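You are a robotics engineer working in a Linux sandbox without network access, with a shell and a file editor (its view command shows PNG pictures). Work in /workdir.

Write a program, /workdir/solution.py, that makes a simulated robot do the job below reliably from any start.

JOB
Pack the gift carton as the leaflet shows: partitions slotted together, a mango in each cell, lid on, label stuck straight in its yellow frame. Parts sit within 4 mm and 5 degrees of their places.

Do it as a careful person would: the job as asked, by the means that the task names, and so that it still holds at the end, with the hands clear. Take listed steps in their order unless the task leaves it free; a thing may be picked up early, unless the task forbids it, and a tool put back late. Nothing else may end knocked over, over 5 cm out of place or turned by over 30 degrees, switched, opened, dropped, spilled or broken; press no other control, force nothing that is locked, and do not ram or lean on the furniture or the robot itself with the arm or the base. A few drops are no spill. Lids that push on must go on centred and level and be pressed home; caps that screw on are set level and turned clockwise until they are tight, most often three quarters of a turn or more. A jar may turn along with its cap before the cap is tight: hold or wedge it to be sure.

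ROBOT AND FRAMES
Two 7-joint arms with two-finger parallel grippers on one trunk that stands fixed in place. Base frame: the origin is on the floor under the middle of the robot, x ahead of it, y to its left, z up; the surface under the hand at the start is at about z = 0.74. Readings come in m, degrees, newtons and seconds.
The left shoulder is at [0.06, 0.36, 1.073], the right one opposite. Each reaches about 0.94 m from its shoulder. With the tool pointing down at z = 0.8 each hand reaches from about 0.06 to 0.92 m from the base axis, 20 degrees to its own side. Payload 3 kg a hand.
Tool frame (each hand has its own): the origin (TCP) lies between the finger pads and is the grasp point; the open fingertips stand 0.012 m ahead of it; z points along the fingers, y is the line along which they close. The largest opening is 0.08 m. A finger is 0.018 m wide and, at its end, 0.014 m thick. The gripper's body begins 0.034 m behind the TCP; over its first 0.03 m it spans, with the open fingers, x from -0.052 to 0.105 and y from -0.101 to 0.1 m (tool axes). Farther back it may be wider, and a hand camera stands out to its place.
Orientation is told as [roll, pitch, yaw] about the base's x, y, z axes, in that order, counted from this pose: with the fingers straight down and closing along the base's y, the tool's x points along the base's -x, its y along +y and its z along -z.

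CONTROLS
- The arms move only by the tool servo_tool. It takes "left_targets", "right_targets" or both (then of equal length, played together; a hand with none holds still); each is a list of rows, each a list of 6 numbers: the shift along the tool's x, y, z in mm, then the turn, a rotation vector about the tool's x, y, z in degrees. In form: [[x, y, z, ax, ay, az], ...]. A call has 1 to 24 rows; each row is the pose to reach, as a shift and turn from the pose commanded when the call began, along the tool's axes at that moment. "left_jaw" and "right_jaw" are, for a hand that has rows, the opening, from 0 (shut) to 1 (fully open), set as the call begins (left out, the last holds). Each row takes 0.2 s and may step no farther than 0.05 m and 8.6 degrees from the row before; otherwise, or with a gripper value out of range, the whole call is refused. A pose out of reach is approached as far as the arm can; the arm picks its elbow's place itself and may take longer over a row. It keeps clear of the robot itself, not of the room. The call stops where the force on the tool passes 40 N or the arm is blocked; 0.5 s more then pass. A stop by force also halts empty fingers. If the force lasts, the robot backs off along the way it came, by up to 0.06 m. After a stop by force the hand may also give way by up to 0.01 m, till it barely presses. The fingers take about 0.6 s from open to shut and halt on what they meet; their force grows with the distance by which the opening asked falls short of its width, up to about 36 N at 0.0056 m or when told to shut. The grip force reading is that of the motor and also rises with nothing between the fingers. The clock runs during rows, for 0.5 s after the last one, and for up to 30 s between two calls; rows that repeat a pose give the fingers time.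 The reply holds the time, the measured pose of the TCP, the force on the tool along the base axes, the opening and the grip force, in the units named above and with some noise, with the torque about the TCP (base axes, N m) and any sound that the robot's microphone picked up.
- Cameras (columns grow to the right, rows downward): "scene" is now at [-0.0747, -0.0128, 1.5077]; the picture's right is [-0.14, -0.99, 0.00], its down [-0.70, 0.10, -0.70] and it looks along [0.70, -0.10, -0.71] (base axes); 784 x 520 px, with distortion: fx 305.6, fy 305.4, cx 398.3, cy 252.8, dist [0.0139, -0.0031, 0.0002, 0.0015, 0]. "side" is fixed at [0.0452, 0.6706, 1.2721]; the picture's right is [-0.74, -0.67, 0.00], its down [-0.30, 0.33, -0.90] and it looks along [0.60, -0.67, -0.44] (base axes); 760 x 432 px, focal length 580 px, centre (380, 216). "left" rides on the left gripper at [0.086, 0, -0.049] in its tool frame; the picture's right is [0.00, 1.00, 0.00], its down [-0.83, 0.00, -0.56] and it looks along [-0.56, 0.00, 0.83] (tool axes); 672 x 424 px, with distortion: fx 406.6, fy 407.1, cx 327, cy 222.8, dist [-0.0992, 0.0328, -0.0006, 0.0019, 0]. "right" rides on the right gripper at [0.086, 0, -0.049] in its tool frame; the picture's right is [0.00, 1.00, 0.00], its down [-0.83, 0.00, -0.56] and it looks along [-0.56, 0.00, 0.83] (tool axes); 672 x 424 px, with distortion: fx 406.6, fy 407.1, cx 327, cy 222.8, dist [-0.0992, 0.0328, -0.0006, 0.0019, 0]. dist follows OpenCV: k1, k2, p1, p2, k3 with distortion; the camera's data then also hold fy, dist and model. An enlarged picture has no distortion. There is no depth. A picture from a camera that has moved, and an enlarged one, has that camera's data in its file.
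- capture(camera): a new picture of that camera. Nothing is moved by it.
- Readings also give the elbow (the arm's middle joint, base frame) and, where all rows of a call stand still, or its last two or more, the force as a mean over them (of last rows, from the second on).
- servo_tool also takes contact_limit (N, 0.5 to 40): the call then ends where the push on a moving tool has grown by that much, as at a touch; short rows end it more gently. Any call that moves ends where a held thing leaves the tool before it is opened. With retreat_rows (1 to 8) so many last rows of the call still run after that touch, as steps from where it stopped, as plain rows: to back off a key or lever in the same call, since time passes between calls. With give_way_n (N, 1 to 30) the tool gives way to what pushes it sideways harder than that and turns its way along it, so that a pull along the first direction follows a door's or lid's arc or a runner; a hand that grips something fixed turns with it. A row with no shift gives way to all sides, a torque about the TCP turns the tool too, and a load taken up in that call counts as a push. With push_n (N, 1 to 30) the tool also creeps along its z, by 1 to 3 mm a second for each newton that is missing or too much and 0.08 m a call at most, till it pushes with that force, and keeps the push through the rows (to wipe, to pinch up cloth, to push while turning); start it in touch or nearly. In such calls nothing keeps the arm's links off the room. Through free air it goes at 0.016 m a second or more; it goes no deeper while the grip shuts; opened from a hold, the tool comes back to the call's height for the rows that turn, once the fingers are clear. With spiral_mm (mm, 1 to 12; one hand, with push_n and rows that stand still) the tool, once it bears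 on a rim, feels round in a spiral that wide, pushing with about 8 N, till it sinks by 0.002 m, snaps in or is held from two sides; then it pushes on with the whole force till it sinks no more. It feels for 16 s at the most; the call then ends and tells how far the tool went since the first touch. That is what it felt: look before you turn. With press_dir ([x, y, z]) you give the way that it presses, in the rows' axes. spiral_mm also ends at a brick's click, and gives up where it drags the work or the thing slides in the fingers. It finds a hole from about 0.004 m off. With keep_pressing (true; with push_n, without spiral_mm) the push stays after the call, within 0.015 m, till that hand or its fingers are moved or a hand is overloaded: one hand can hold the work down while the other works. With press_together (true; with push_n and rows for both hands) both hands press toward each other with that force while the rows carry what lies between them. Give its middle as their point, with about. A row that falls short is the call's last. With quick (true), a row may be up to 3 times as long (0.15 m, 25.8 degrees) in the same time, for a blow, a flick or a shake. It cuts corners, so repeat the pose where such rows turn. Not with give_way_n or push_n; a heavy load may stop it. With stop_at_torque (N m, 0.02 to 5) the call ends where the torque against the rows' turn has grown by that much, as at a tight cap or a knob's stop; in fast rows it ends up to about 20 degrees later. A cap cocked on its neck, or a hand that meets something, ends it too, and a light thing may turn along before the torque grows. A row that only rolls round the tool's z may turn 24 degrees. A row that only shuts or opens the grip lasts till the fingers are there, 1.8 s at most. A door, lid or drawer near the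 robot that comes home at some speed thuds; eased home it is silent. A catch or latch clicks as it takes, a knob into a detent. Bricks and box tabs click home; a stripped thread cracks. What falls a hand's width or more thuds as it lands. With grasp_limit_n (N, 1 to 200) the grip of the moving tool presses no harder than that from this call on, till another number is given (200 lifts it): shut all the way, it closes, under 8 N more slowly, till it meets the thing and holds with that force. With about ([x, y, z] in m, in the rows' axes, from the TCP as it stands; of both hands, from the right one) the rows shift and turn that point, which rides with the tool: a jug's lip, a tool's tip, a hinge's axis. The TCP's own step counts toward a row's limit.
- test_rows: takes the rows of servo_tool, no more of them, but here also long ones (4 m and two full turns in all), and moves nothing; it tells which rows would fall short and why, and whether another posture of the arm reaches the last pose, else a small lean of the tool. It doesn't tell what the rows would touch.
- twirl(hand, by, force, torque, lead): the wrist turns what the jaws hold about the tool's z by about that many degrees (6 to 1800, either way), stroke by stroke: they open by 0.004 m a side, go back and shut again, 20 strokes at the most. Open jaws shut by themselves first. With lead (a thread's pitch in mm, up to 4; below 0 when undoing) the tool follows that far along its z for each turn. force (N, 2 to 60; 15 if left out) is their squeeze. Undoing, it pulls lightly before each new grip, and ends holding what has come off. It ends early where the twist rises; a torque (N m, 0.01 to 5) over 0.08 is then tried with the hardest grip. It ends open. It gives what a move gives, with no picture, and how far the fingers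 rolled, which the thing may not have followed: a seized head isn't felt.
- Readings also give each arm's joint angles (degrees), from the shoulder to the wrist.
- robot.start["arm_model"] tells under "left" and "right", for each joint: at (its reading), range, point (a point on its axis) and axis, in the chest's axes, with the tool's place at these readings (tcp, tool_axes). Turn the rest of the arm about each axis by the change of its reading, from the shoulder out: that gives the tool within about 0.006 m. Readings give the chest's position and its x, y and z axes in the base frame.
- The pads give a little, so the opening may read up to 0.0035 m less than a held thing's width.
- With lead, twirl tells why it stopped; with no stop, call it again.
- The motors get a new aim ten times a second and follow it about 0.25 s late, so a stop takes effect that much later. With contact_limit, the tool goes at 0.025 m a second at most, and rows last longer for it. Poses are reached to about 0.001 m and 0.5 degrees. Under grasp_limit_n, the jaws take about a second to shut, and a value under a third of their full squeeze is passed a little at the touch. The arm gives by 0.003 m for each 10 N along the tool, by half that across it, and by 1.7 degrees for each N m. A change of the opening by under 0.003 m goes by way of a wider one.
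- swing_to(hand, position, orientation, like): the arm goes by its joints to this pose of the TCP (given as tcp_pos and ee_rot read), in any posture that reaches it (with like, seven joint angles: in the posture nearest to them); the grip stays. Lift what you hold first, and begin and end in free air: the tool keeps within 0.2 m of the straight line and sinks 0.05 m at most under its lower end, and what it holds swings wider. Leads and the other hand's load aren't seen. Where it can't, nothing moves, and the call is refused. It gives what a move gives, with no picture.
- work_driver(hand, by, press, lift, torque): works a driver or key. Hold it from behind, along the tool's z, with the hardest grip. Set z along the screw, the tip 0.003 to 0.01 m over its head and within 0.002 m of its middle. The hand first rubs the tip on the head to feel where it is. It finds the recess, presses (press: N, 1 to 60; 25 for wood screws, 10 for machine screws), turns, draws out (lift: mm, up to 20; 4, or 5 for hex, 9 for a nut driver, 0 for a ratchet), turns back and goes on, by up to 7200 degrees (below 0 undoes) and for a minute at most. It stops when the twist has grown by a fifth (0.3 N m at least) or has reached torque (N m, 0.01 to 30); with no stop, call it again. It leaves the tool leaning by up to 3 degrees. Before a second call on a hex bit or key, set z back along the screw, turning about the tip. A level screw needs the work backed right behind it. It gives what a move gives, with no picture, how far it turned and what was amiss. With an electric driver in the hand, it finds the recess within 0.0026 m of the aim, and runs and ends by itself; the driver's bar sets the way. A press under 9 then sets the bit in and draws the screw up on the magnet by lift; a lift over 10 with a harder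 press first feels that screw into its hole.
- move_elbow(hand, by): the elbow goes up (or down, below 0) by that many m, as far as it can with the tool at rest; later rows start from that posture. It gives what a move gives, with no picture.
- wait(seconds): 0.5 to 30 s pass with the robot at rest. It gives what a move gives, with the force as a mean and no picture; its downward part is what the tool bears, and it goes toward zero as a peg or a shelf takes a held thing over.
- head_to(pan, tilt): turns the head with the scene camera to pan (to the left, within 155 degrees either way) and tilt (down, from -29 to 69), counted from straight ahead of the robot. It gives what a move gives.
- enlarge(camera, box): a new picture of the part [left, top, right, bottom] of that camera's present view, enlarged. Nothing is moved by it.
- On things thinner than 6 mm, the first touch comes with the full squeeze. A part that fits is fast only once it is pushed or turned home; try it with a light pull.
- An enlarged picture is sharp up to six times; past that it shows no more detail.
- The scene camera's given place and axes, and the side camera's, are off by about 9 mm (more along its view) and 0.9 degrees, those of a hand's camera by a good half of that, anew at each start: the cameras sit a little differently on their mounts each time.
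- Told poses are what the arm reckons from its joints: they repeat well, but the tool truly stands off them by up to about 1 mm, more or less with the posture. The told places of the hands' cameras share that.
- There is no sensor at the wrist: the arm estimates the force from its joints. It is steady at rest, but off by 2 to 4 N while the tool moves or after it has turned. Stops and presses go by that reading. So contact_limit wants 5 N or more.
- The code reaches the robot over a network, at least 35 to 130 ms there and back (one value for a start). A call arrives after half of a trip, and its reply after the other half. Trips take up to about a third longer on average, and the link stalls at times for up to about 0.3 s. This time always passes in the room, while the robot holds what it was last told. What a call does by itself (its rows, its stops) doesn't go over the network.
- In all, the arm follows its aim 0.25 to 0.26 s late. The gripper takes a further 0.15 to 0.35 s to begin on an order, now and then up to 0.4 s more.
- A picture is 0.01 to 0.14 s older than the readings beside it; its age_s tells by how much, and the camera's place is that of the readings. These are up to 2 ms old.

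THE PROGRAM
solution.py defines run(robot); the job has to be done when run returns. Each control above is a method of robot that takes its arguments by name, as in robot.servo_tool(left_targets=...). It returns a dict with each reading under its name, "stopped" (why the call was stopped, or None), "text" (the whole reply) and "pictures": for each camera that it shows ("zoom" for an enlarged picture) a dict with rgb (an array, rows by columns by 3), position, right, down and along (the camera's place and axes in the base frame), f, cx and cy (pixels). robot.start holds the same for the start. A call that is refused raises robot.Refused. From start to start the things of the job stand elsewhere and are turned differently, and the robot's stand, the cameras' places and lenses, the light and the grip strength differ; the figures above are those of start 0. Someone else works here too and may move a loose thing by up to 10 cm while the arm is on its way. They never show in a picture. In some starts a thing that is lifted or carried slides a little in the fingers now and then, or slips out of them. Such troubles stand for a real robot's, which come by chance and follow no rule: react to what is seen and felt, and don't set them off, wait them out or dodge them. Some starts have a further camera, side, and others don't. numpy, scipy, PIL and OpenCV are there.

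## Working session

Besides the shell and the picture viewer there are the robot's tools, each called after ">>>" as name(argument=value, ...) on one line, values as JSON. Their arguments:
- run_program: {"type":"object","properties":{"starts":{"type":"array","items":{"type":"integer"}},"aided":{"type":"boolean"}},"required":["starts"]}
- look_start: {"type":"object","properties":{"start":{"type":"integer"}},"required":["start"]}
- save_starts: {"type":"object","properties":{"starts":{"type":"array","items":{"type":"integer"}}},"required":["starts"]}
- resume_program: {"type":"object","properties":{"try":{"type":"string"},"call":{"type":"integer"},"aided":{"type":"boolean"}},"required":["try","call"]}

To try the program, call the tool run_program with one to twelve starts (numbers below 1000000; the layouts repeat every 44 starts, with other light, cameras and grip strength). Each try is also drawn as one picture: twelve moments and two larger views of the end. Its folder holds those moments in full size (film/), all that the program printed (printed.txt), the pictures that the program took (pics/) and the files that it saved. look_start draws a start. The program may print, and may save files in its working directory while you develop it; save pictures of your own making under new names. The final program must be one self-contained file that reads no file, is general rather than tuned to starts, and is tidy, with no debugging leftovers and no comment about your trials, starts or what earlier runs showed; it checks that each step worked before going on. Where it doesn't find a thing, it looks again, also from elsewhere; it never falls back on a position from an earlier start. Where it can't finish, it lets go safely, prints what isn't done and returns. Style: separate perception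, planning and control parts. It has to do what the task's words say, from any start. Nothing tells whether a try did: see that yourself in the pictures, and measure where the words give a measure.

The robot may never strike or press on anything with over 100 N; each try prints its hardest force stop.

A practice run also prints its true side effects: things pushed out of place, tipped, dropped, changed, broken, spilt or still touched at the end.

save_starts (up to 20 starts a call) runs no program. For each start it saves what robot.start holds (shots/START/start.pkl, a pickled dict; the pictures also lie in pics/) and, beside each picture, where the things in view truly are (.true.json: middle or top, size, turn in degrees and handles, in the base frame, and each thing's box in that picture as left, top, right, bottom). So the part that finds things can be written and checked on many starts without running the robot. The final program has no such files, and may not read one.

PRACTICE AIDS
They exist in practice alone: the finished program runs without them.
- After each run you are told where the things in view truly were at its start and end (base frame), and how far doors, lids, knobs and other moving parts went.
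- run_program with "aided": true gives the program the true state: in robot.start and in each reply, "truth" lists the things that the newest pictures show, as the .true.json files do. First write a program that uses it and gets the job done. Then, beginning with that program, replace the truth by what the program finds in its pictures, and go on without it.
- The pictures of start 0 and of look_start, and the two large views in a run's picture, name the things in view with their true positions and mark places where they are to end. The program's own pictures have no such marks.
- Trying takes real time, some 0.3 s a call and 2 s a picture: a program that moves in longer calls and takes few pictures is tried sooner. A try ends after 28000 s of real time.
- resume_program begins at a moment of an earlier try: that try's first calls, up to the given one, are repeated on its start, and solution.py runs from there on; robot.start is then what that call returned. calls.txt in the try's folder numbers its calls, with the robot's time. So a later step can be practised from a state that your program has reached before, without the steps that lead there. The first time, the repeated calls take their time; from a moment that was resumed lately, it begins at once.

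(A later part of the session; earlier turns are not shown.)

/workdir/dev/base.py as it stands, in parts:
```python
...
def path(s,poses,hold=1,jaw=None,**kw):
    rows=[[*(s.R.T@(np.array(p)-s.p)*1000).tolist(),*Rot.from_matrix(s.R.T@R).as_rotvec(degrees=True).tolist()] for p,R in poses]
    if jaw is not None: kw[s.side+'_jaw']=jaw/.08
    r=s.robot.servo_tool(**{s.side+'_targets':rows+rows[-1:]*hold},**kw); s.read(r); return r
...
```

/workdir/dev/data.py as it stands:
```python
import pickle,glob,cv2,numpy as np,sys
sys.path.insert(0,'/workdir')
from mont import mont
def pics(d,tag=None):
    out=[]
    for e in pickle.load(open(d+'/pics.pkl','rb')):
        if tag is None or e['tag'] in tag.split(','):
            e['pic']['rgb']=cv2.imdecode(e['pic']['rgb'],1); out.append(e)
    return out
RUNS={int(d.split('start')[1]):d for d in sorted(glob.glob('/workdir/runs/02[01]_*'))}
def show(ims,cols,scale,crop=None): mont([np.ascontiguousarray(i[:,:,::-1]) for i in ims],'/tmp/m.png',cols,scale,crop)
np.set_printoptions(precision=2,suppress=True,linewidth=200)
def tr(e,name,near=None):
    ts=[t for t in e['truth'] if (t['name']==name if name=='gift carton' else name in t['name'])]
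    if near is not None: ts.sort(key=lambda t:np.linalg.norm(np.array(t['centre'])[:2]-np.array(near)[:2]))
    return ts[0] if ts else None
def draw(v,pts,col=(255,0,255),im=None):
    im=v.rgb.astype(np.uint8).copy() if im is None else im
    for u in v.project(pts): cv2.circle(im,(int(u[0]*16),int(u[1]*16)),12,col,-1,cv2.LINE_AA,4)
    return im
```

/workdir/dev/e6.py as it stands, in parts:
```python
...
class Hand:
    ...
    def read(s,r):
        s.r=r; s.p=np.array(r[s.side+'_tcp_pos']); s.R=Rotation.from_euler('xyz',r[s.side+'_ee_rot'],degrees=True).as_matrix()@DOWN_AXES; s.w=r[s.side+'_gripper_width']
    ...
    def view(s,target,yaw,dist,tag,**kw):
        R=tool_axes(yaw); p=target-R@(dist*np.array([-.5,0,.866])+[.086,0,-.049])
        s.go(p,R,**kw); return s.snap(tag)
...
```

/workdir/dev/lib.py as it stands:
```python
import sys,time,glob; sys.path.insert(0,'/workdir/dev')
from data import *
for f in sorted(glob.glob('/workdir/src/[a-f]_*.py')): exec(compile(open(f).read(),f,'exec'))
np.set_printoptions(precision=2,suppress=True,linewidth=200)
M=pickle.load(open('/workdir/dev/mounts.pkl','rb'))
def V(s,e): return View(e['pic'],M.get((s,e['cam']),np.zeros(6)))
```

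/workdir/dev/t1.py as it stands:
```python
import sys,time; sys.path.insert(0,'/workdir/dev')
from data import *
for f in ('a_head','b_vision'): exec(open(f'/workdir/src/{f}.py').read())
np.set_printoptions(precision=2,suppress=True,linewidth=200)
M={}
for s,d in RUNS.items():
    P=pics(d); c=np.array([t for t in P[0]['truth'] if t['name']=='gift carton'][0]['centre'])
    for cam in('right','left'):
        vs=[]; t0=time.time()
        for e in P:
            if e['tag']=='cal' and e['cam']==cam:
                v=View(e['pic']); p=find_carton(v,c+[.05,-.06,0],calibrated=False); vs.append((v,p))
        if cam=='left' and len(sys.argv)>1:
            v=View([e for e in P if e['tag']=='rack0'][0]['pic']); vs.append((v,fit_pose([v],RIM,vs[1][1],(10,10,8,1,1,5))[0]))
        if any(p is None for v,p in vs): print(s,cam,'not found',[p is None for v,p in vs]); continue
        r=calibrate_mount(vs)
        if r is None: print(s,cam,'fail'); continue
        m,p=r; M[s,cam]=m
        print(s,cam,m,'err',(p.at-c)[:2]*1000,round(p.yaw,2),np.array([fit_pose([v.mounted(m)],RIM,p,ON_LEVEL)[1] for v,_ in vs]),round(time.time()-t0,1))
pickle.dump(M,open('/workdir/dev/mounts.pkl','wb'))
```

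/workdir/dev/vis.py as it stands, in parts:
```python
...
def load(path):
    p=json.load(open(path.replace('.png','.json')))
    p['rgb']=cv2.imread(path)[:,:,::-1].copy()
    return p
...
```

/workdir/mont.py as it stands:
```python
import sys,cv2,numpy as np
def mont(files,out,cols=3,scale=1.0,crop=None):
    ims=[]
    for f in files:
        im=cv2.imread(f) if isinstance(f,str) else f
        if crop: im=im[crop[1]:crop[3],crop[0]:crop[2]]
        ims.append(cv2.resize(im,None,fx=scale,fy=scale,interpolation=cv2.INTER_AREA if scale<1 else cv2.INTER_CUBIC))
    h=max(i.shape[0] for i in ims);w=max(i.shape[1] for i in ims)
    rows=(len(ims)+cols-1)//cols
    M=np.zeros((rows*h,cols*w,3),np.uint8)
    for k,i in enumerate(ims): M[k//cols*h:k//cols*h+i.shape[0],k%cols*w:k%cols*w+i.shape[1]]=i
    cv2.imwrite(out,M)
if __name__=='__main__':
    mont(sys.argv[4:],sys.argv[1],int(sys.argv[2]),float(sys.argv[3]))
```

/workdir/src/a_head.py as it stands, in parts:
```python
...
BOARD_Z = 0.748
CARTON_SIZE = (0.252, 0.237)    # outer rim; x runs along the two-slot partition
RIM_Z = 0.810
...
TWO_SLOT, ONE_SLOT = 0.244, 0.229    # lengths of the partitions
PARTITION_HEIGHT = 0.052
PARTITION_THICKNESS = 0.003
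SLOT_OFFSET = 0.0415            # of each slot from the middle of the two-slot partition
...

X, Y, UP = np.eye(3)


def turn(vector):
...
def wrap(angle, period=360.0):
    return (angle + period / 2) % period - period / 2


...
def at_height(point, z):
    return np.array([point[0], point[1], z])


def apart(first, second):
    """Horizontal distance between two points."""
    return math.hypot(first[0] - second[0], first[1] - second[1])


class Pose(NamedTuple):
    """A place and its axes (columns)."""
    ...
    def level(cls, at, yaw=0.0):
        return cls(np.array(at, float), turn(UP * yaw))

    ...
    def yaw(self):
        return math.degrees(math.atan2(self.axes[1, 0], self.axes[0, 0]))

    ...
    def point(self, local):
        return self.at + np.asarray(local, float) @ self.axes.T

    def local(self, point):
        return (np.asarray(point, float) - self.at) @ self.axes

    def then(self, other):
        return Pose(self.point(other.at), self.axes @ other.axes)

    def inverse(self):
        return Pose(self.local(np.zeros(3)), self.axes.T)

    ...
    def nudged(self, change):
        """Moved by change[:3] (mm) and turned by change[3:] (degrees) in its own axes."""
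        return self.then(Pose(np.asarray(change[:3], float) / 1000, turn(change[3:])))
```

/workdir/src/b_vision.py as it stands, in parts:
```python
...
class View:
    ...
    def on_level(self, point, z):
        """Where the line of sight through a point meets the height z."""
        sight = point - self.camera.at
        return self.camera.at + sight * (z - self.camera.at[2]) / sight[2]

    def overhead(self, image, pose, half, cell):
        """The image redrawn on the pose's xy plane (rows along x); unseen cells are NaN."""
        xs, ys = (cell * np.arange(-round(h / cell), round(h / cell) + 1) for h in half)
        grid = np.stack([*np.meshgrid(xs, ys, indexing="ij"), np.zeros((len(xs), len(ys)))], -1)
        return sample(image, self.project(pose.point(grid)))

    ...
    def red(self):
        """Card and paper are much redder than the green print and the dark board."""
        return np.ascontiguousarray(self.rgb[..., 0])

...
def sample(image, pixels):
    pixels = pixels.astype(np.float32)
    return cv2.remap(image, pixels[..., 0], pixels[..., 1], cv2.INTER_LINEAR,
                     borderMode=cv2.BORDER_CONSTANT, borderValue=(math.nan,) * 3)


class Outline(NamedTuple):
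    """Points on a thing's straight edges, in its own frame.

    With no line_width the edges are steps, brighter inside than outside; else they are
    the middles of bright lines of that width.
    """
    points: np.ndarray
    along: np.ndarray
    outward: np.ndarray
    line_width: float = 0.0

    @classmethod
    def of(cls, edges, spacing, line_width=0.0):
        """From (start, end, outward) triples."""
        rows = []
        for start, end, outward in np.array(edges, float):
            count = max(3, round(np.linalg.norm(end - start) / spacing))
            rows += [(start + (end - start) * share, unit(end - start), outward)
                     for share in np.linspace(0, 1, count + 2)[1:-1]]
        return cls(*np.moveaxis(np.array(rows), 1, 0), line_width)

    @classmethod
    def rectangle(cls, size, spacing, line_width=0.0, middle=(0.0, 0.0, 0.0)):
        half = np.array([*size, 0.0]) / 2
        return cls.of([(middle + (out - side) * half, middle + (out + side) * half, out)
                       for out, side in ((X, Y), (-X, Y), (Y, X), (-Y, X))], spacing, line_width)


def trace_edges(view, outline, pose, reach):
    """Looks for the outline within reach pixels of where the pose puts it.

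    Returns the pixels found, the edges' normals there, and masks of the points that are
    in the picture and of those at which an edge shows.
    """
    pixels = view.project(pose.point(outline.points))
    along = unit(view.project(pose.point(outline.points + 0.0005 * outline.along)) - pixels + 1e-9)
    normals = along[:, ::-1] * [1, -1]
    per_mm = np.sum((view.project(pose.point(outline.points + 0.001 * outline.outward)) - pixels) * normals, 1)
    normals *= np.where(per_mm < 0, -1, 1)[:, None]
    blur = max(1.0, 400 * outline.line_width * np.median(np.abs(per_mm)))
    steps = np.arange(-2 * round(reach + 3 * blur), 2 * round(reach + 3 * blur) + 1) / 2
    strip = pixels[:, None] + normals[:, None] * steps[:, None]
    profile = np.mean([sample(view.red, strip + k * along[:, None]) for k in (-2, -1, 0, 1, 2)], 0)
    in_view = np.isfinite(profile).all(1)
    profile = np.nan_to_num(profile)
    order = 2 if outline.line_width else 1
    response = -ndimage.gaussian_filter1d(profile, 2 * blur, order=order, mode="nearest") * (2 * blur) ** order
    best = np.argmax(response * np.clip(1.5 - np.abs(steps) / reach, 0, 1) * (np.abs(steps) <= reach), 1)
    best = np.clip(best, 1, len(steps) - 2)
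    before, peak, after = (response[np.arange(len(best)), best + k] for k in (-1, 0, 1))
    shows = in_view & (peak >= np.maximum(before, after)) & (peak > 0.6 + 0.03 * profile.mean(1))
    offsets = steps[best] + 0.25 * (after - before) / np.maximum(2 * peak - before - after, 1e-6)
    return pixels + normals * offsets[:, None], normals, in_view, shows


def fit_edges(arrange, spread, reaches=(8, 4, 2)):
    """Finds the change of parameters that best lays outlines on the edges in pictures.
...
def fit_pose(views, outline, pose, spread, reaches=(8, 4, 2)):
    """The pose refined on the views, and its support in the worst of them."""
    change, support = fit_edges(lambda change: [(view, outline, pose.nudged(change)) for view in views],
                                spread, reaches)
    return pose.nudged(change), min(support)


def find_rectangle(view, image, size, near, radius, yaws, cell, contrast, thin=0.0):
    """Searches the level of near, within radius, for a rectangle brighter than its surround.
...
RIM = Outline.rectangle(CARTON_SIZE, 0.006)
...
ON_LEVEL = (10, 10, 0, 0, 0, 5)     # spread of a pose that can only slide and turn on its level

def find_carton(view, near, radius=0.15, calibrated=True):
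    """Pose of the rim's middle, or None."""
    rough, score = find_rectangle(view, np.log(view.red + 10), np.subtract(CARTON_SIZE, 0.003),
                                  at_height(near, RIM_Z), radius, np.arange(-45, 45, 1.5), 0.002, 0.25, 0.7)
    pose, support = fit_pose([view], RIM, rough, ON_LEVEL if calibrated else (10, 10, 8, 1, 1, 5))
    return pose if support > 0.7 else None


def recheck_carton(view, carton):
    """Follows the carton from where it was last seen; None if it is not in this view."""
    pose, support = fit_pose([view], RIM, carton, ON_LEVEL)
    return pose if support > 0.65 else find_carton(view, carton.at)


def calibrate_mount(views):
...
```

View /tmp/m.png

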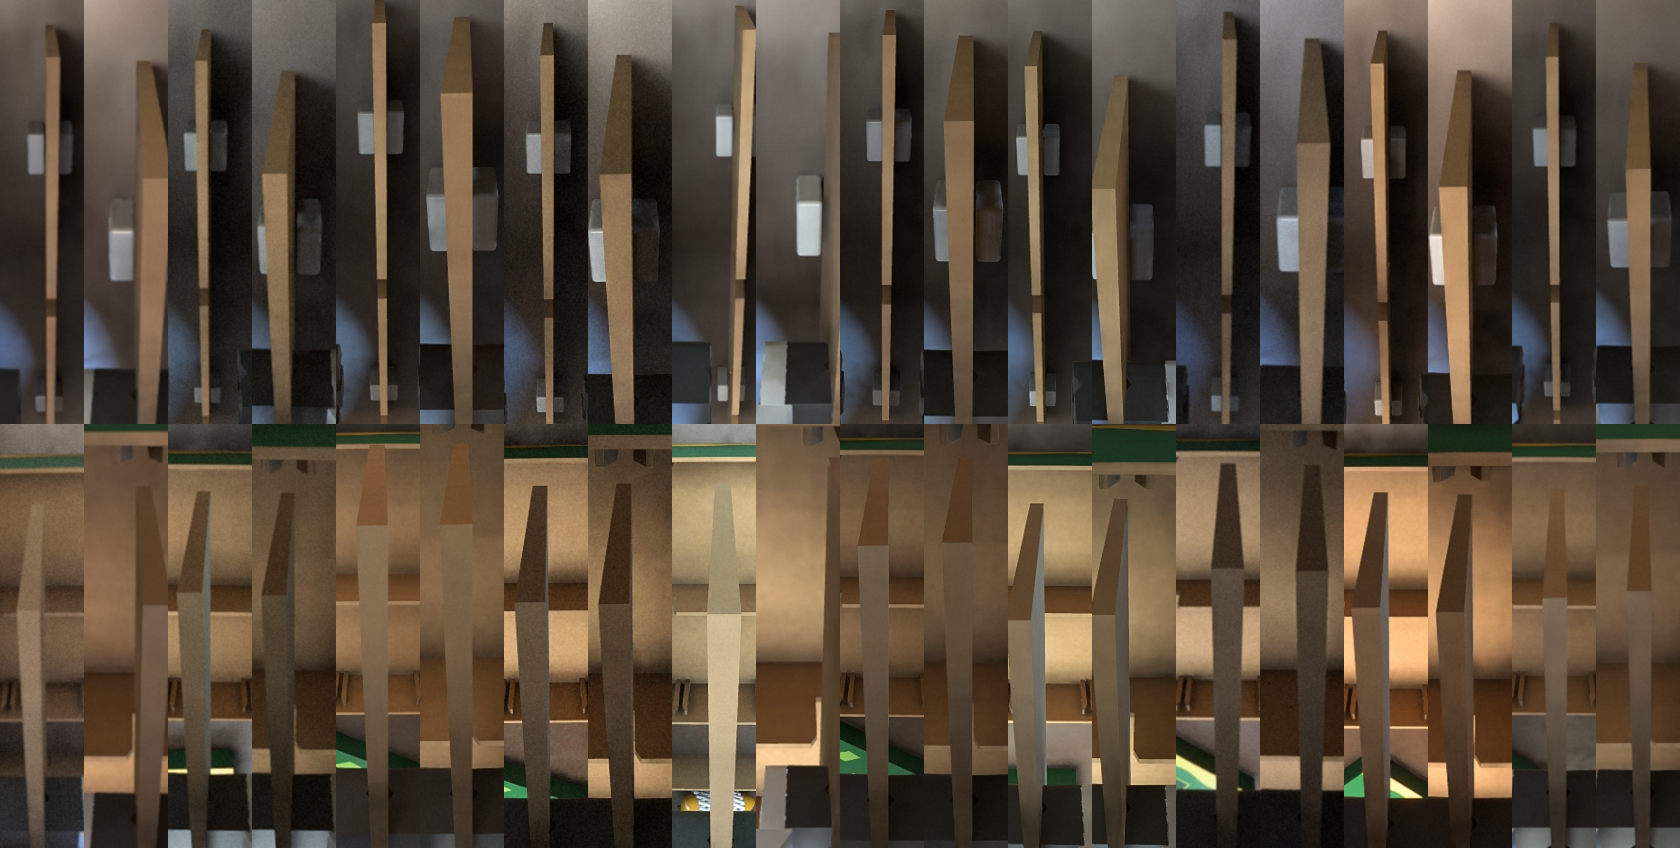

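```bash
cd /workdir; cat > src/d_partition.py <<'EOF'


def partition_outline(length, sides=True):
    """Top face of a standing partition about its middle; x points to the end that is gripped."""
    x, y = length / 2, PARTITION_THICKNESS / 2
    corner = [((x, -y / 2, 0), (x, y / 2, 0), X)]
    long = [((-x, side * y, 0), (x, side * y, 0), side * Y) for side in (1, -1)]
    return Outline.of(corner * 2 + long * sides, 0.006)


def find_partitions(view, near, radius, yaw, z=BOARD_Z + PARTITION_HEIGHT):
    """(pose, length) of each partition that stands within radius, about along yaw, x toward the camera."""
    cell = 0.0007
    half = (radius + TWO_SLOT / 2, radius)
    origins = [Pose.level(at_height(near, z), yaw + change) for change in np.arange(-6, 6.1, 0.5)]
    ridges = []
    for origin in origins:
        top = ndimage.uniform_filter(np.log(np.nan_to_num(view.overhead(view.red, origin, half, cell)) + 10), (5, 2))
        ridges.append(np.clip((top - np.maximum(np.roll(top, 5, 1), np.roll(top, -5, 1))) / 0.3, -0.5, 1))
    ridges = np.array(ridges)
    scores = ndimage.uniform_filter1d(ridges, round(ONE_SLOT / cell), 1, mode="constant")
    scores = ndimage.uniform_filter1d(scores, 3, 2)
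    found = []
    while scores.max() > 0.4:
        index, row, column = np.unravel_index(np.argmax(scores), scores.shape)
        scores[:, :, max(0, column - 20):column + 20] = 0
        middle = np.array([row, column, 0]) * cell - [*half, 0]
        pose = Pose.level(origins[index].point(middle), origins[index].yaw)
        if pose.local(view.camera.at)[0] < 0:
            pose = pose.nudged([0, 0, 0, 0, 0, 180])
        line = np.log(np.nan_to_num(view.overhead(view.red, pose, (0.15, cell), cell)).mean(1) + 10)
        rise = ndimage.gaussian_filter1d(line, 1.5, order=1)
        fits = []
        for length in (TWO_SLOT, ONE_SLOT):
            count = round(length / cell)
            ends = np.minimum(rise[:-count], 0.08) + np.minimum(-rise[count:], 0.08)
            fits.append((ends.max(), length, (np.argmax(ends) + count / 2) * cell - 0.15))
        strength, length, shift = max(fits)
        found.append((pose.then(Pose.level(shift * X)), length, strength, min(fits)[0], float(ndimage.uniform_filter1d(ridges[index,:,column], round(ONE_SLOT / cell))[row])))
    return found
EOF
cat > dev/t7.py <<'EOF'
from lib import *
rows=[];r2=[]
for s,d in list(RUNS.items()):
    P=pics(d); c=np.array(tr(P[0],'gift carton')['centre']); last=None
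    for e in P:
        if e['tag'] in('rack0','rack1','rack2','mangoes'):
            v=V(s,e); t0=time.time(); F=find_partitions(v,c+[0.01,.22,0],.09,0); dt=time.time()-t0; last=F
            if len(F)!=3-(int(e['tag'][-1]) if e['tag']!='mangoes' else 3): print(s,e['tag'],len(F),[(p.at-c,*o) for p,*o in F])
            for p,L,*o in F:
                t=tr(e,'partition',p.at); 
                if ('two' in t['name'])!=(L==TWO_SLOT): print(s,'kind',o)
                rows.append([*(p.at-t['centre'])[:2]*1000,wrap(p.yaw,180),*o])
        if e['tag'][:-1] in('rackhover','pgrip'):
            v=V(s,e); p,L=min(last,key=lambda f:apart(f[0].at,e['p']))[:2]; t=tr(e,'partition',p.at)
            q,sup=fit_pose([v],partition_outline(L),p,(5,3,0,0,0,1),(12,6,3)); last=[(q,L)]
            q2,s2=fit_pose([v],partition_outline(L,False),q,(5,0,0,0,0,0),(20,4))
            r2.append([e['tag'][0]=='p',*(q.at-t['centre'])[:2]*1000,wrap(q.yaw,180),sup,q.local(q2.at)[0]*1000,s2]); held=Pose(e['p'],e['R']).inverse().then(q2)
        if e['tag'][:-1] in('pcarton','phover'):
            v=V(s,e); q=Pose(e['p'],e['R']).then(held); q2,s2=fit_pose([v],partition_outline(L,False),q,(5,0,0,0,0,0),(20,4))
            r2.append([2,0,0,0,0,q.local(q2.at)[0]*1000,s2])
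print(dt,len(rows)); print(np.percentile(rows,[0,10,50,90,100],axis=0)); r2=np.array(r2)
for k in (0,1,2): print(np.percentile(r2[r2[:,0]==k,1:],[0,10,50,90,100],axis=0))
EOF
python dev/t7.py; python -c "
import sys; sys.path.insert(0,'dev')
from data import *
show([e['pic']['rgb'] for s in (5,2) for e in pics(RUNS[s],'lid,lidhover,lidgrip,lidover,liddone,frame')],4,.62)
"
```

```text
5 mangoes 1 [(array([-0.05,  0.15,  0.02]), 0.229, np.float32(0.0826649), np.float32(0.080178656), 0.6905861496925354)]
0 mangoes 1 [(array([-0.01,  0.15,  0.02]), 0.244, np.float32(0.057572924), np.float32(0.04817399), 0.7416826486587524)]
1 kind [np.float32(0.16), np.float32(0.16), 1.0]
1 kind [np.float32(0.16), np.float32(0.16), 0.9928873181343079]
1 kind [np.float32(0.16), np.float32(0.16), 1.0]
1 kind [np.float32(0.16), np.float32(0.16), 0.9665291905403137]
1 rack2 2 [(array([-0.01,  0.24,  0.02]), 0.244, np.float32(0.16), np.float32(0.16), 0.9999449253082275), (array([-0.07,  0.13,  0.02]), 0.244, np.float32(0.016328761), np.float32(0.016328761), 0.6093418598175049)]
1 kind [np.float32(0.16), np.float32(0.16), 0.9999449253082275]
1 kind [np.float32(0.016328761), np.float32(0.016328761), 0.6093418598175049]
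1 mangoes 1 [(array([-0.04,  0.15,  0.02]), 0.244, np.float32(0.16), np.float32(0.08364492), 0.7841126322746277)]
1 kind [np.float32(0.16), np.float32(0.08364492), 0.7841126322746277]
11 kind [np.float32(0.16), np.float32(0.16), 0.9091375470161438]
11 mangoes 1 [(array([-0.04,  0.15,  0.02]), 0.244, np.float32(0.103701375), np.float32(0.09567791), 0.6573556065559387)]
11 kind [np.float32(0.103701375), np.float32(0.09567791), 0.6573556065559387]
15 kind [np.float32(0.10680057), np.float32(0.091476284), 1.0]
15 kind [np.float32(0.1257494), np.float32(0.08616217), 0.9307304620742798]
15 mangoes 1 [(array([-0.04,  0.15,  0.02]), 0.244, np.float32(0.12802286), np.float32(0.08548936), 0.7631044387817383)]
15 kind [np.float32(0.12802286), np.float32(0.08548936), 0.7631044387817383]
2 rack1 3 [(array([0.  , 0.24, 0.02]), 0.229, np.float32(0.16), np.float32(0.09158204), 1.0), (array([0.  , 0.2 , 0.02]), 0.229, np.float32(0.16), np.float32(0.08732793), 0.9621158838272095), (array([-0.13,  0.13,  0.02]), 0.244, np.float32(0.028912196), np.float32(0.028912196), 0.5114067196846008)]
2 kind [np.float32(0.028912196), np.float32(0.028912196), 0.5114067196846008]
2 rack2 2 [(array([0.  , 0.24, 0.02]), 0.229, np.float32(0.16), np.float32(0.08962795), 0.9769914746284485), (array([-0.12,  0.13,  0.02]), 0.244, np.float32(0.02163637), np.float32(0.02163637), 0.5316168665885925)]
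2 kind [np.float32(0.02163637), np.float32(0.02163637), 0.5316168665885925]
2 mangoes 1 [(array([-0.04,  0.15,  0.02]), 0.244, np.float32(0.16), np.float32(0.08020462), 0.7297554016113281)]
2 kind [np.float32(0.16), np.float32(0.08020462), 0.7297554016113281]
24 mangoes 1 [(array([-0.05,  0.15,  0.02]), 0.244, np.float32(0.09171039), np.float32(0.08115605), 0.6546201705932617)]
24 kind [np.float32(0.09171039), np.float32(0.08115605), 0.6546201705932617]
3 rack2 2 [(array([0.  , 0.24, 0.02]), 0.229, np.float32(0.16), np.float32(0.08814025), 0.9999988079071045), (array([-0.11,  0.13,  0.02]), 0.229, np.float32(0.02268222), np.float32(0.021477304), 0.523925244808197)]
3 mangoes 1 [(array([-0.04,  0.15,  0.02]), 0.244, np.float32(0.14159518), np.float32(0.09440475), 0.5892460942268372)]
3 kind [np.float32(0.14159518), np.float32(0.09440475), 0.5892460942268372]
4 mangoes 1 [(array([-0.06,  0.15,  0.02]), 0.229, np.float32(0.098983034), np.float32(0.09074156), 0.7029708027839661)]
6 rack0 4 [(array([-0.  ,  0.17,  0.02]), 0.244, np.float32(0.09417104), np.float32(0.08518104), 0.9820438623428345), (array([-0.02,  0.23,  0.02]), 0.244, np.float32(0.16), np.float32(0.103813335), 0.9789856672286987), (array([-0.02,  0.2 ,  0.02]), 0.244, np.float32(0.16), np.float32(0.116068035), 0.9709950685501099), (array([-0.14,  0.13,  0.02]), 0.229, np.float32(0.03501513), np.float32(0.02057455), 0.49421337246894836)]
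6 kind [np.float32(0.16), np.float32(0.103813335), 0.9789856672286987]
6 kind [np.float32(0.16), np.float32(0.116068035), 0.9709950685501099]
6 kind [np.float32(0.03501513), np.float32(0.02057455), 0.49421337246894836]
6 rack1 3 [(array([-0.02,  0.23,  0.02]), 0.244, np.float32(0.16), np.float32(0.098374404), 0.9804797172546387), (array([-0.02,  0.2 ,  0.02]), 0.244, np.float32(0.16), np.float32(0.12055139), 0.9500537514686584), (array([-0.08,  0.13,  0.02]), 0.244, np.float32(0.019150708), np.float32(0.019150708), 0.5752665996551514)]
6 kind [np.float32(0.16), np.float32(0.098374404), 0.9804797172546387]
6 kind [np.float32(0.16), np.float32(0.12055139), 0.9500537514686584]
6 kind [np.float32(0.019150708), np.float32(0.019150708), 0.5752665996551514]
6 rack2 2 [(array([-0.02,  0.23,  0.02]), 0.244, np.float32(0.16), np.float32(0.10329158), 0.9766039252281189), (array([-0.13,  0.13,  0.02]), 0.229, np.float32(0.021181079), np.float32(0.015108235), 0.5678008794784546)]
6 kind [np.float32(0.16), np.float32(0.10329158), 0.9766039252281189]
6 mangoes 1 [(array([-0.05,  0.15,  0.02]), 0.244, np.float32(0.13573165), np.float32(0.08246547), 0.7431235909461975)]
6 kind [np.float32(0.13573165), np.float32(0.08246547), 0.7431235909461975]
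7 kind [np.float32(0.045270495), np.float32(0.045270495), 0.8114347457885742]
0.8790287971496582 84
[[-138.16 -104.58   -0.5     0.02    0.02    0.49]
 [ -17.84   -1.4     0.      0.07    0.06    0.66]
 [   0.15    0.37    0.      0.16    0.09    0.98]
 [   2.25  148.46    0.5     0.16    0.12    1.  ]
 [   6.45  152.46    2.      0.16    0.16    1.  ]]
[[-18.05  -2.61  -0.33   0.6    0.     0.  ]
 [ -8.25  -1.58  -0.11   0.91   0.     0.  ]
 [ -0.27  -0.03   0.01   0.97   0.04   1.  ]
 [  1.28   1.18   0.14   1.     0.09   1.  ]
 [  7.19   1.56   0.34   1.     0.11   1.  ]]
[[-18.03  -4.76  -0.84   0.31   0.     0.  ]
 [ -8.27  -0.98  -0.18   0.58   0.     0.  ]
 [ -0.2    0.23   0.09   0.73   0.02   1.  ]
 [  1.05   1.49   0.3    0.84   0.02   1.  ]
 [  7.19   1.98   0.38   0.89   0.03   1.  ]]
[[ 0.    0.    0.    0.   -1.16  0.  ]
 [ 0.    0.    0.    0.   -0.44  0.  ]
 [ 0.    0.    0.    0.    0.    1.  ]
 [ 0.    0.    0.    0.    0.27  1.  ]
 [ 0.    0.    0.    0.    0.54  1.  ]]
```

View /tmp/m.png

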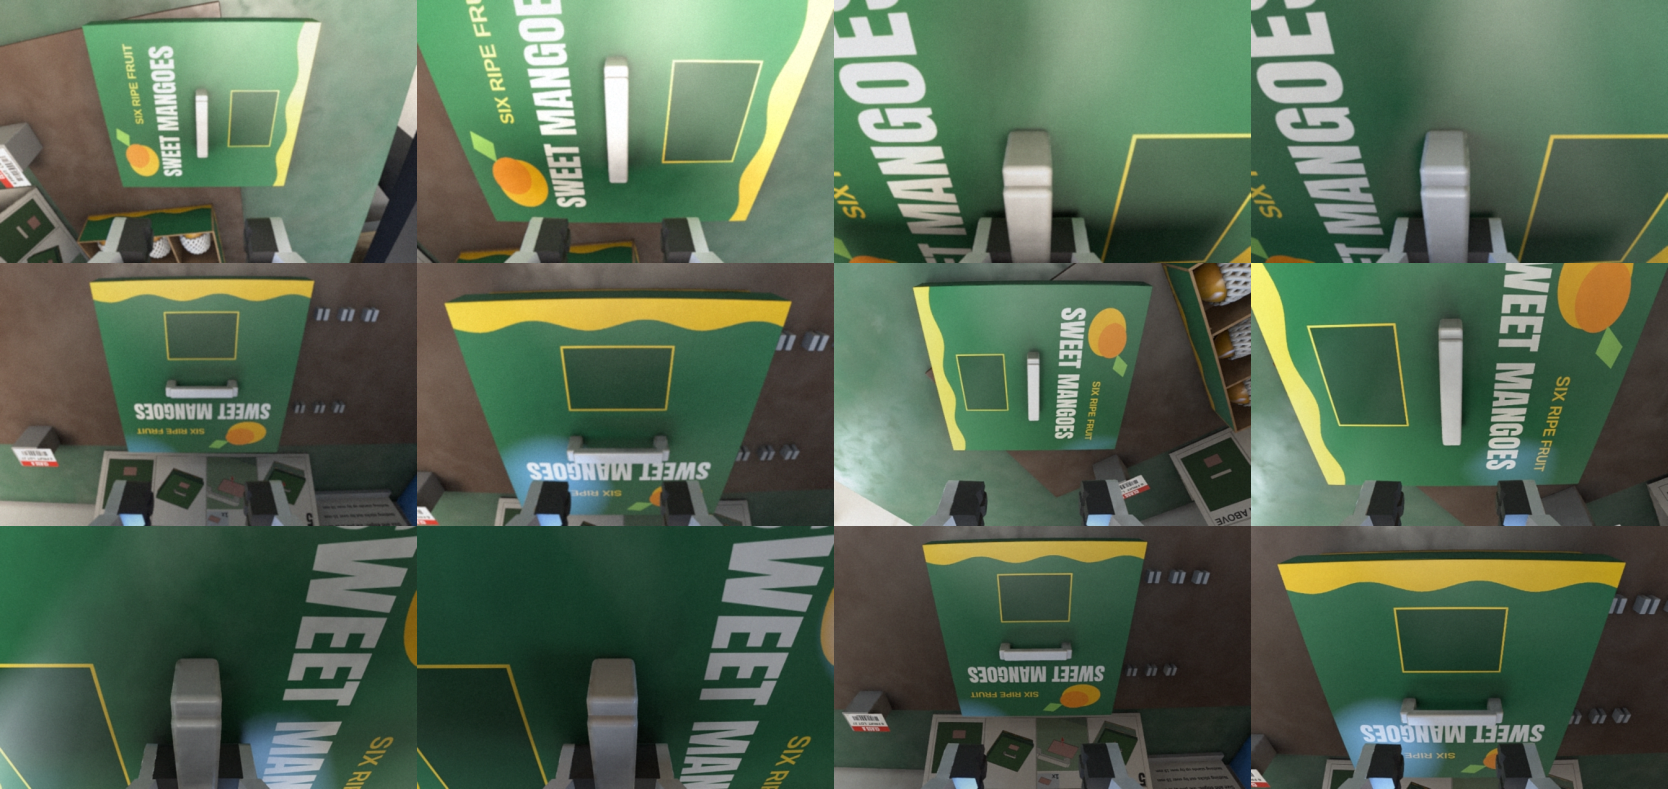

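```bash
cd /workdir; python - <<'EOF'
s=open('src/b_vision.py').read()
i=s.index('def find_carton'); j=s.index('def recheck_carton')
s=s[:i]+'''def find_carton(view, near, radius=0.15, calibrated=True):
    """Pose of the rim's middle, or None."""
    fits = []
    for error in (0.0,) if calibrated else (0.0, -0.007, 0.007, -0.014, 0.014):
        rough, _ = find_rectangle(view, np.log(view.red + 10), np.subtract(CARTON_SIZE, 0.003),
                                  at_height(near, RIM_Z + error), radius, np.arange(-45, 45, 1.5), 0.002, 0.25, 0.7)
        fits.append(fit_pose([view], RIM, rough, ON_LEVEL if calibrated else (10, 10, 8, 1, 1, 5)))
        if fits[-1][1] > 0.9:
            break
    pose, support = max(fits, key=lambda fit: fit[1])
    return pose if support > 0.7 else None


'''+s[j:]
s=s.replace('''    line_width: float = 0.0

    @classmethod
    def of(cls, edges, spacing, line_width=0.0):''','''    line_width: float = 0.0
    channel: int = RED

    @classmethod
    def of(cls, edges, spacing, line_width=0.0, channel=RED):''').replace("1, 0), line_width)","1, 0), line_width, channel)")
s=s.replace('''    profile = np.mean([sample(view.red, strip''','''    image = np.ascontiguousarray(view.rgb[..., outline.channel])
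    profile = np.mean([sample(image, strip''').replace("self.rgb[..., 0])","self.rgb[..., RED])")
open('src/b_vision.py','w').write(s)
s=open('src/a_head.py').read()
s=s.replace("X, Y, UP = np.eye(3)\n","X, Y, UP = np.eye(3)\nRED, GREEN, BLUE = range(3)\n")
open('src/a_head.py','w').write(s)
EOF
cat > src/d_partition.py <<'EOF'


def partition_corner(length):
    """The edge between a standing partition's top and the end face that its x points to."""
    x, y = length / 2, PARTITION_THICKNESS / 2
    return Outline.of([((x, -y / 2, 0), (x, y / 2, 0), X)], 0.0003, channel=BLUE)


def partition_top(length):
    x, y = length / 2, PARTITION_THICKNESS / 2
    return Outline.of([((-x, side * y, 0), (x, side * y, 0), side * Y) for side in (1, -1)], 0.006)


def find_partitions(view, near, radius, yaw, z=BOARD_Z + PARTITION_HEIGHT):
    """(pose of the top's middle, length) of each partition that stands within radius, about along yaw."""
    cell = 0.0007
    half = (radius + TWO_SLOT / 2, radius)
    origins = [Pose.level(at_height(near, z), yaw + change) for change in np.arange(-6, 6.1, 0.5)]
    scores = []
    for origin in origins:
        top = ndimage.uniform_filter(np.log(np.nan_to_num(view.overhead(view.red, origin, half, cell)) + 10), (5, 2))
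        ridge = np.clip((top - np.maximum(np.roll(top, 5, 1), np.roll(top, -5, 1))) / 0.3, -0.5, 1)
        scores.append(ndimage.uniform_filter(ridge, (round(ONE_SLOT / cell), 2), mode="constant"))
    scores = np.array(scores)
    found = []
    while scores.max() > 0.7:
        index, row, column = np.unravel_index(np.argmax(scores), scores.shape)
        scores[:, :, max(0, column - 20):column + 20] = 0
        pose = origins[index].then(Pose.level(np.array([row, column, 0]) * cell - [*half, 0]))
        if pose.local(view.camera.at)[0] < 0:
            pose = pose.nudged([0, 0, 0, 0, 0, 180])
        pose, _ = fit_pose([view], partition_top(ONE_SLOT), pose, (0, 2, 0, 0, 0, 1), (3, 2))
        line = np.log(np.nan_to_num(view.overhead(view.red, pose, (0.15, cell), cell)).mean(1) + 10)
        rise = ndimage.gaussian_filter1d(line, 1.5, order=1)[:100]
        far_end = np.argmax(rise)
        notches = ndimage.grey_closing(line, 15) - line
        slots = [far_end + round((TWO_SLOT / 2 + side * SLOT_OFFSET) / cell) for side in (1, -1)]
        length = TWO_SLOT if min(notches[slot - 6:slot + 7].max() for slot in slots) > 0.12 else ONE_SLOT
        if rise[far_end] > 0.05:
            found.append((pose.then(Pose.level(X * (far_end * cell - 0.15 + length / 2))), length,rise[far_end],min(notches[slot - 6:slot + 7].max() for slot in slots)))
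    return found


def refine_partition(view, pose, length):
    """The standing partition seen from above its gripped end; None if it is not there."""
    pose, support = fit_pose([view], partition_top(length), pose, (0, 3, 0, 0, 0, 1), (12, 6, 3))
    corner = locate_corner(view, pose, length)
    return corner if support > 0.5 else None


def locate_corner(view, pose, length):
    """The pose slid along its x until the corner lies where the view shows it, or None."""
    pose, support = fit_pose([view], partition_corner(length), pose, (5, 0, 0, 0, 0, 0), (20, 4))
    return pose if support > 0.5 else None
EOF
python dev/t1.py 1 | awk '/not found|fail/{print} END{print NR}'
cat > dev/t7.py <<'EOF'
from lib import *
rows=[];r2=[]
for s,d in list(RUNS.items()):
    P=pics(d); c=np.array(tr(P[0],'gift carton')['centre']); last=None
    for e in P:
        if e['tag'] in('rack0','rack1','rack2','mangoes'):
            v=V(s,e); t0=time.time(); F=find_partitions(v,c+[0.01,.22,0],.09,0); dt=time.time()-t0; last=F
            if len(F)!=3-(int(e['tag'][-1]) if e['tag']!='mangoes' else 3): print(s,e['tag'],len(F))
            for p,L,*o in F:
                t=tr(e,'partition',p.at); 
                if ('two' in t['name'])!=(L==TWO_SLOT): print(s,'kind',np.array(o))
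                rows.append([L==TWO_SLOT,*(p.at-t['centre'])[:2]*1000,wrap(p.yaw,180),*o])
        if e['tag'][:-1] in('rackhover','pgrip'):
            v=V(s,e); p,L=min(last,key=lambda f:apart(f[0].at,e['p']))[:2]; t=tr(e,'partition',p.at)
            q=refine_partition(v,p,L)
            if q is None: print(s,e['tag'],'none'); continue
            last=[(q,L)]
            r2.append([e['tag'][0]=='p',*(q.at-t['centre'])[:2]*1000,wrap(q.yaw,180)]); held=Pose(e['p'],e['R']).inverse().then(q)
        if e['tag'][:-1] in('pcarton','phover'):
            v=V(s,e); q=Pose(e['p'],e['R']).then(held); q2=locate_corner(v,q,L)
            if q2 is None: print(s,e['tag'],'none'); continue
            r2.append([2,q.local(q2.at)[0]*1000,0,0])
rows=np.array(rows); r2=np.array(r2)
for k in (0,1): print(np.percentile(rows[rows[:,0]==k,1:],[0,50,100],axis=0))
for k in (0,1,2): print(np.percentile(r2[r2[:,0]==k,1:],[0,10,50,90,100],axis=0).T)
EOF
python dev/t7.py
```

```text
22
5 pgrip2 none
5 phover2 none
1 rack2 2
1 rackhover2 none
1 mangoes 1
11 pgrip0 none
11 pcarton0 none
11 phover0 none
11 pgrip2 none
11 phover2 none
15 pgrip1 none
2 mangoes 1
24 mangoes 1
6 mangoes 1
7 rack1 1
[[ -30.63 -103.09   -0.65    0.05    0.  ]
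 [   0.8    -0.14    0.      0.11    0.02]
 [  13.61  151.01    0.37    0.17    0.03]]
[[-1.1  -1.39 -0.12  0.1   0.32]
 [ 1.   -0.09 -0.01  0.14  0.46]
 [ 3.1   1.13  0.16  0.18  0.58]]
[[-0.75 -0.54 -0.12  0.9   1.38]
 [-1.82 -1.52 -0.11  1.18  1.56]
 [-0.6  -0.11 -0.01  0.11  0.33]]
[[-0.68 -0.49 -0.1   1.01  1.14]
 [-1.1  -0.97  0.21  1.5   1.98]
 [-0.31 -0.17  0.08  0.29  0.38]]
[[-1.55 -0.47 -0.    0.36  3.58]
 [ 0.    0.    0.    0.    0.  ]
 [ 0.    0.    0.    0.    0.  ]]
```

```bash
cd /workdir; python - <<'EOF'
s=open('src/d_partition.py').read()
i=s.index("        line = np.log(np.nan_to_num(view.overhead(view.red, pose, (0.15")
s=s[:i]+'''        colours = np.nan_to_num(view.overhead(view.rgb, pose, (0.15, cell), cell)).mean(1) + 1
        red, _, blue = np.median(colours, 0)
        line = colours[:, RED] / red
        rise = ndimage.gaussian_filter1d(line, 1.5, order=1)[:100]
        far_end = np.argmax(rise)
        notches = 1 - line / ndimage.grey_closing(line, 15)
        slots = [far_end + round((TWO_SLOT / 2 + side * SLOT_OFFSET) / cell) for side in (1, -1)]
        length = TWO_SLOT if min(notches[slot - 6:slot + 7].max() for slot in slots) > 0.12 else ONE_SLOT
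        if rise[far_end] > 0.03 and 0.4 < blue / red < 0.85:
            found.append((pose.then(Pose.level(X * (far_end * cell - 0.15 + length / 2))), length))
    return found


def refine_partition(view, pose, length):
    """The standing partition seen from above its gripped end; None if it is not there."""
    pose, support = fit_pose([view], partition_top(length), pose, (0, 3, 0, 0, 0, 1), (12, 6, 3))
    return locate_corner(view, pose, length, 50) if support > 0.45 else None


def locate_corner(view, pose, length, reach=20, sideways=0.0):
    """The pose slid along its x (and up to sideways mm across) to where the corner shows, or None."""
    fits = [fit_pose([view], partition_corner(length), pose.nudged([0, across, 0, 0, 0, 0]),
                     (8, 0, 0, 0, 0, 0), (reach, 4)) for across in np.arange(-sideways, sideways + 0.1, 0.5)]
    best = max(support for _, support in fits)
    good = [fit for fit, support in fits if support == best]
    return good[len(good) // 2] if best > 0.5 else None
'''
open('src/d_partition.py','w').write(s)
s=open('dev/t7.py').read()
s=s.replace("q=refine_partition(v,p,L)","q=refine_partition(v,p,L) if e['tag'][0]=='r' else locate_corner(v,p,L,20,3)")
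open('dev/t7.py','w').write(s)
EOF
python dev/t7.py
```

```text
5 phover1 none
11 rackhover0 none
11 rackhover2 none
15 rackhover0 none
15 rackhover2 none
2 rackhover0 none
2 rackhover1 none
2 rackhover2 none
3 rackhover1 none
7 rackhover0 none
7 rack1 0
[[-1.3  -1.63 -0.65]
 [ 0.1  -0.17  0.  ]
 [ 2.2   1.28  0.35]]
[[-1.1  -1.39 -0.12]
 [ 0.3  -0.09 -0.01]
 [ 3.1   1.13  0.16]]
[[-0.75 -0.54 -0.12  0.7   0.9 ]
 [-1.82 -1.57 -0.41  1.03  1.56]
 [-0.6  -0.11 -0.04  0.15  0.33]]
[[-0.68 -0.47 -0.1   1.01  1.14]
 [-1.68 -0.87  0.28  1.26  2.69]
 [-0.6  -0.11 -0.01  0.14  0.33]]
[[-1.17 -0.44  0.03  0.35  0.67]
 [ 0.    0.    0.    0.    0.  ]
 [ 0.    0.    0.    0.    0.  ]]
```

```bash
cd /workdir; sed -i 's/locate_corner(view, pose, length, 50)/locate_corner(view, pose, length)/; s/def locate_corner(view, pose, length, reach=20, sideways=0.0)/def locate_corner(view, pose, length, sideways=0.0)/; s/(8, 0, 0, 0, 0, 0), (reach, 4))/(8, 0, 0, 0, 0, 0), (20, 4))/' src/d_partition.py
cat > src/e_lid.py <<'EOF'


def find_lid(view, near, radius, z=BOARD_Z + LID_DEPTH):
    """Rough pose of the middle of the lid's top, by its yellow frame and band; None if not seen."""
    yellow = view.yellow
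    frame, score = find_rectangle(view, ndimage.maximum_filter(np.log(view.red + 20), 2), FRAME_SIZE, at_height(near, z),
                                  radius, np.arange(0, 180, 4), 0.002, 0.25, 1.0)
    both = [frame.nudged([0, 0, 0, 0, 0, flip]).then(Pose.level(-FRAME_OFFSET * X)) for flip in (0, 180)]
    bands = [np.nan_to_num(view.overhead(yellow, lid.then(Pose.level(X * (0.006 - LID_SIZE[0] / 2))),
                                         (0.003, 0.09), 0.003), nan=0.2).mean() for lid in both]
    lid, support = fit_pose([view], FRAME, both[np.argmax(bands)], (10, 10, 10, 2, 2, 5), (6, 3, 2))
    return (lid, score, support, bands)
EOF
cat > dev/t8.py <<'EOF'
from lib import *
rows=[];sz=[]
for s,d in list(RUNS.items()):
    P=pics(d,'lid,lidhover,lidgrip,lidover,liddone,frame,label,lcarton')
    for e in P:
        t=tr(e,'lid'); v=V(s,e); cam=v.camera
        if e['tag'] in('lid','liddone','label'):
            near=v.on_level(cam.at+cam.axes[:,2],.777); t0=time.time()
            p,sc,sup,b=find_lid(v,near,.25,.813 if e['tag']=='liddone' else .777); dt=time.time()-t0
            if e['tag']=='label': print('none',s,round(sc,2),round(sup,2),end=';'); continue
            rows.append([*(p.at-t['centre'])*1000,wrap(p.yaw-t['yaw']-90),p.tilt-t['tilt'],sc,sup,max(b),min(b)])
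        if e['tag']=='frame' and t['tilt']==0 and t['centre'][2]>.8:
            T=Pose.level(at_height(t['centre'],.813),t['yaw']+90)
            ch,sup=fit_edges(lambda c:[(v,Outline.rectangle(np.add(FRAME_SIZE,c[:2]/1000),.003,.002,FRAME_OFFSET*X)._replace(),T.nudged([c[2],c[3],0,0,0,c[4]]))] ,(0,0,5,5,2))
            base=Outline.rectangle(FRAME_SIZE,.003,.002)
            ch,sup=fit_edges(lambda c:[(v,base._replace(points=base.points*[1+c[0]/58,1+c[1]/84,1]+FRAME_OFFSET*X),T.nudged([c[2],c[3],0,0,0,c[4]]))] ,(3,3,5,5,2))
            sz.append([*ch,*sup,t['centre'][2]*1000])
print(dt); print(np.array(rows)); print(np.array(sz))
EOF
python dev/t8.py
```

```text
none 5 0.12 0.12;none 0 0.12 0.44;none 1 0.12 0.43;none 11 0.09 0.2;none 15 0.1 0.22;none 2 0.12 0.52;none 24 0.12 0.33;none 3 0.14 0.4;none 4 0.09 0.45;none 6 0.12 0.43;0.5863902568817139
[[  -4.85   -2.99    6.26    0.87    0.7     0.83    1.      0.23   -0.  ]
 [  -6.56   -0.85    6.15    0.26    0.37    0.9     1.      0.46   -0.12]
 [  -1.51    3.85    5.68   -0.73    0.      0.84    1.      0.45   -0.06]
 [  -4.16    0.15    6.33   -0.36    0.54    0.88    1.      0.38   -0.13]
 [  -3.71   -1.84    6.     -0.29    0.49    0.95    1.      0.33   -0.05]
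 [  -5.54    0.71    6.1     0.      0.32    0.92    1.      0.37   -0.13]
 [  -4.27   -3.04    4.48    0.94   -0.6     0.9     1.      0.03   -0.05]
 [  70.91  273.25   37.18 -139.59    3.31    0.55    0.72    0.27    0.15]
 [  -4.23   -2.31    6.25   -0.48    0.4     0.91    1.      0.09   -0.08]
 [  -5.93   -0.73    6.44   -0.52    0.6     0.92    1.      0.25   -0.2 ]
 [  -5.15   -1.38    7.02   -0.55    0.2     0.94    1.      0.36   -0.04]
 [  -6.68   -0.17    6.77   -0.12    0.66    0.85    1.      0.47   -0.13]
 [  -3.66   -1.97    5.88   -1.03    0.05    0.88    1.      0.13    0.02]
 [  -6.07    0.04    5.85   -0.62    0.54    0.93    1.      0.43   -0.08]
 [   0.03    2.75    6.92    0.41    0.39    0.89    1.      0.31   -0.12]
 [  -6.01   -0.66    6.64    0.05    0.36    0.93    1.      0.39   -0.18]
 [   0.39    3.82    6.15    0.25    0.6     0.89    1.      0.27   -0.05]
 [  -4.91    0.36    5.93   -0.26    0.37    0.98    1.      0.25   -0.09]
 [   1.14   -4.19    5.74    0.62   -0.8     0.84    1.      0.43   -0.02]
 [  -4.57   -0.39    5.69    0.13    0.35    0.9     1.      0.35   -0.12]]
[[ -0.82   0.94  -4.53  -1.03   0.26   0.7  810.  ]
 [  0.8    0.82  -3.    -0.01  -0.45   1.   810.  ]
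 [  0.81   0.96  -4.42   0.52   0.01   1.   810.  ]
 [ -0.76   0.92  -4.21  -0.87  -0.59   0.7  810.  ]
 [ -0.84   1.04  -4.69  -0.4   -0.18   0.7  810.  ]
 [  0.81   0.77  -5.15   0.06  -0.66   1.   810.  ]
 [ -0.69   1.11  -3.82  -0.58   0.04   0.7  810.  ]
 [  0.61   0.69  -4.1    0.27  -0.35   1.   810.  ]
 [  0.51   0.64  -3.59  -0.08   0.12   1.   810.  ]]
```

```bash
cd /workdir; python -c "
import json,glob
f=sorted(glob.glob('shots/0/**/*.true.json',recursive=True)); print(f)
d=json.load(open([x for x in f if 'scene' in x][0]))
for t in (d if isinstance(d,list) else d.get('things',d)):
    if any(k in t['name'] for k in('lid','label')): print(t)
"; grep -l -- "-\.062\|-0\.062" dev/*.py; python - <<'EOF'
import sys; sys.path.insert(0,'/workdir/dev')
from lib import *
ims=[]
for s in (5,1,24):
    e=pics(RUNS[s],'labeldone')[0]; v=V(s,e); t=tr(e,'lid'); T=Pose.level(at_height(t['centre'],.813),t['yaw']+90)
    im=np.nan_to_num(v.overhead(v.rgb,T,(.14,.13),.0005)).astype(np.uint8)
    for x in (-130.5,0,130.5,-62): cv2.line(im,(0,int(280+2*x)),(20,int(280+2*x)),(255,0,255),1)
    ims.append(im); print(t['centre'],tr(e,'label')['centre'])
show(ims,3,1)
EOF
```

```text
['shots/0/pics/000_left.true.json', 'shots/0/pics/000_right.true.json', 'shots/0/pics/000_scene.true.json', 'shots/0/pics/000_side.true.json']
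{'name': 'carton lid', 'centre': [0.562, -0.425, 0.774], 'size': [0.246, 0.261, 0.053], 'yaw': -175.0, 'tilt': 2, 'foot_top_z': [0.74, 0.807], 'box': [440, 225, 545, 296]}
{'name': 'class label', 'centre': [0.797, -0.36, 0.808], 'size': [0.07, 0.044, 0.0], 'yaw': -90.0, 'tilt': 0, 'foot_top_z': [0.808, 0.809], 'box': [443, 201, 464, 210]}
dev/e4.py
dev/e5.py
dev/e6.py
[0.694, -0.11, 0.81] [0.632, -0.113, 0.813]
[0.644, -0.058, 0.81] [0.583, -0.057, 0.814]
[0.695, 0.042, 0.81] [0.633, 0.04, 0.813]
```

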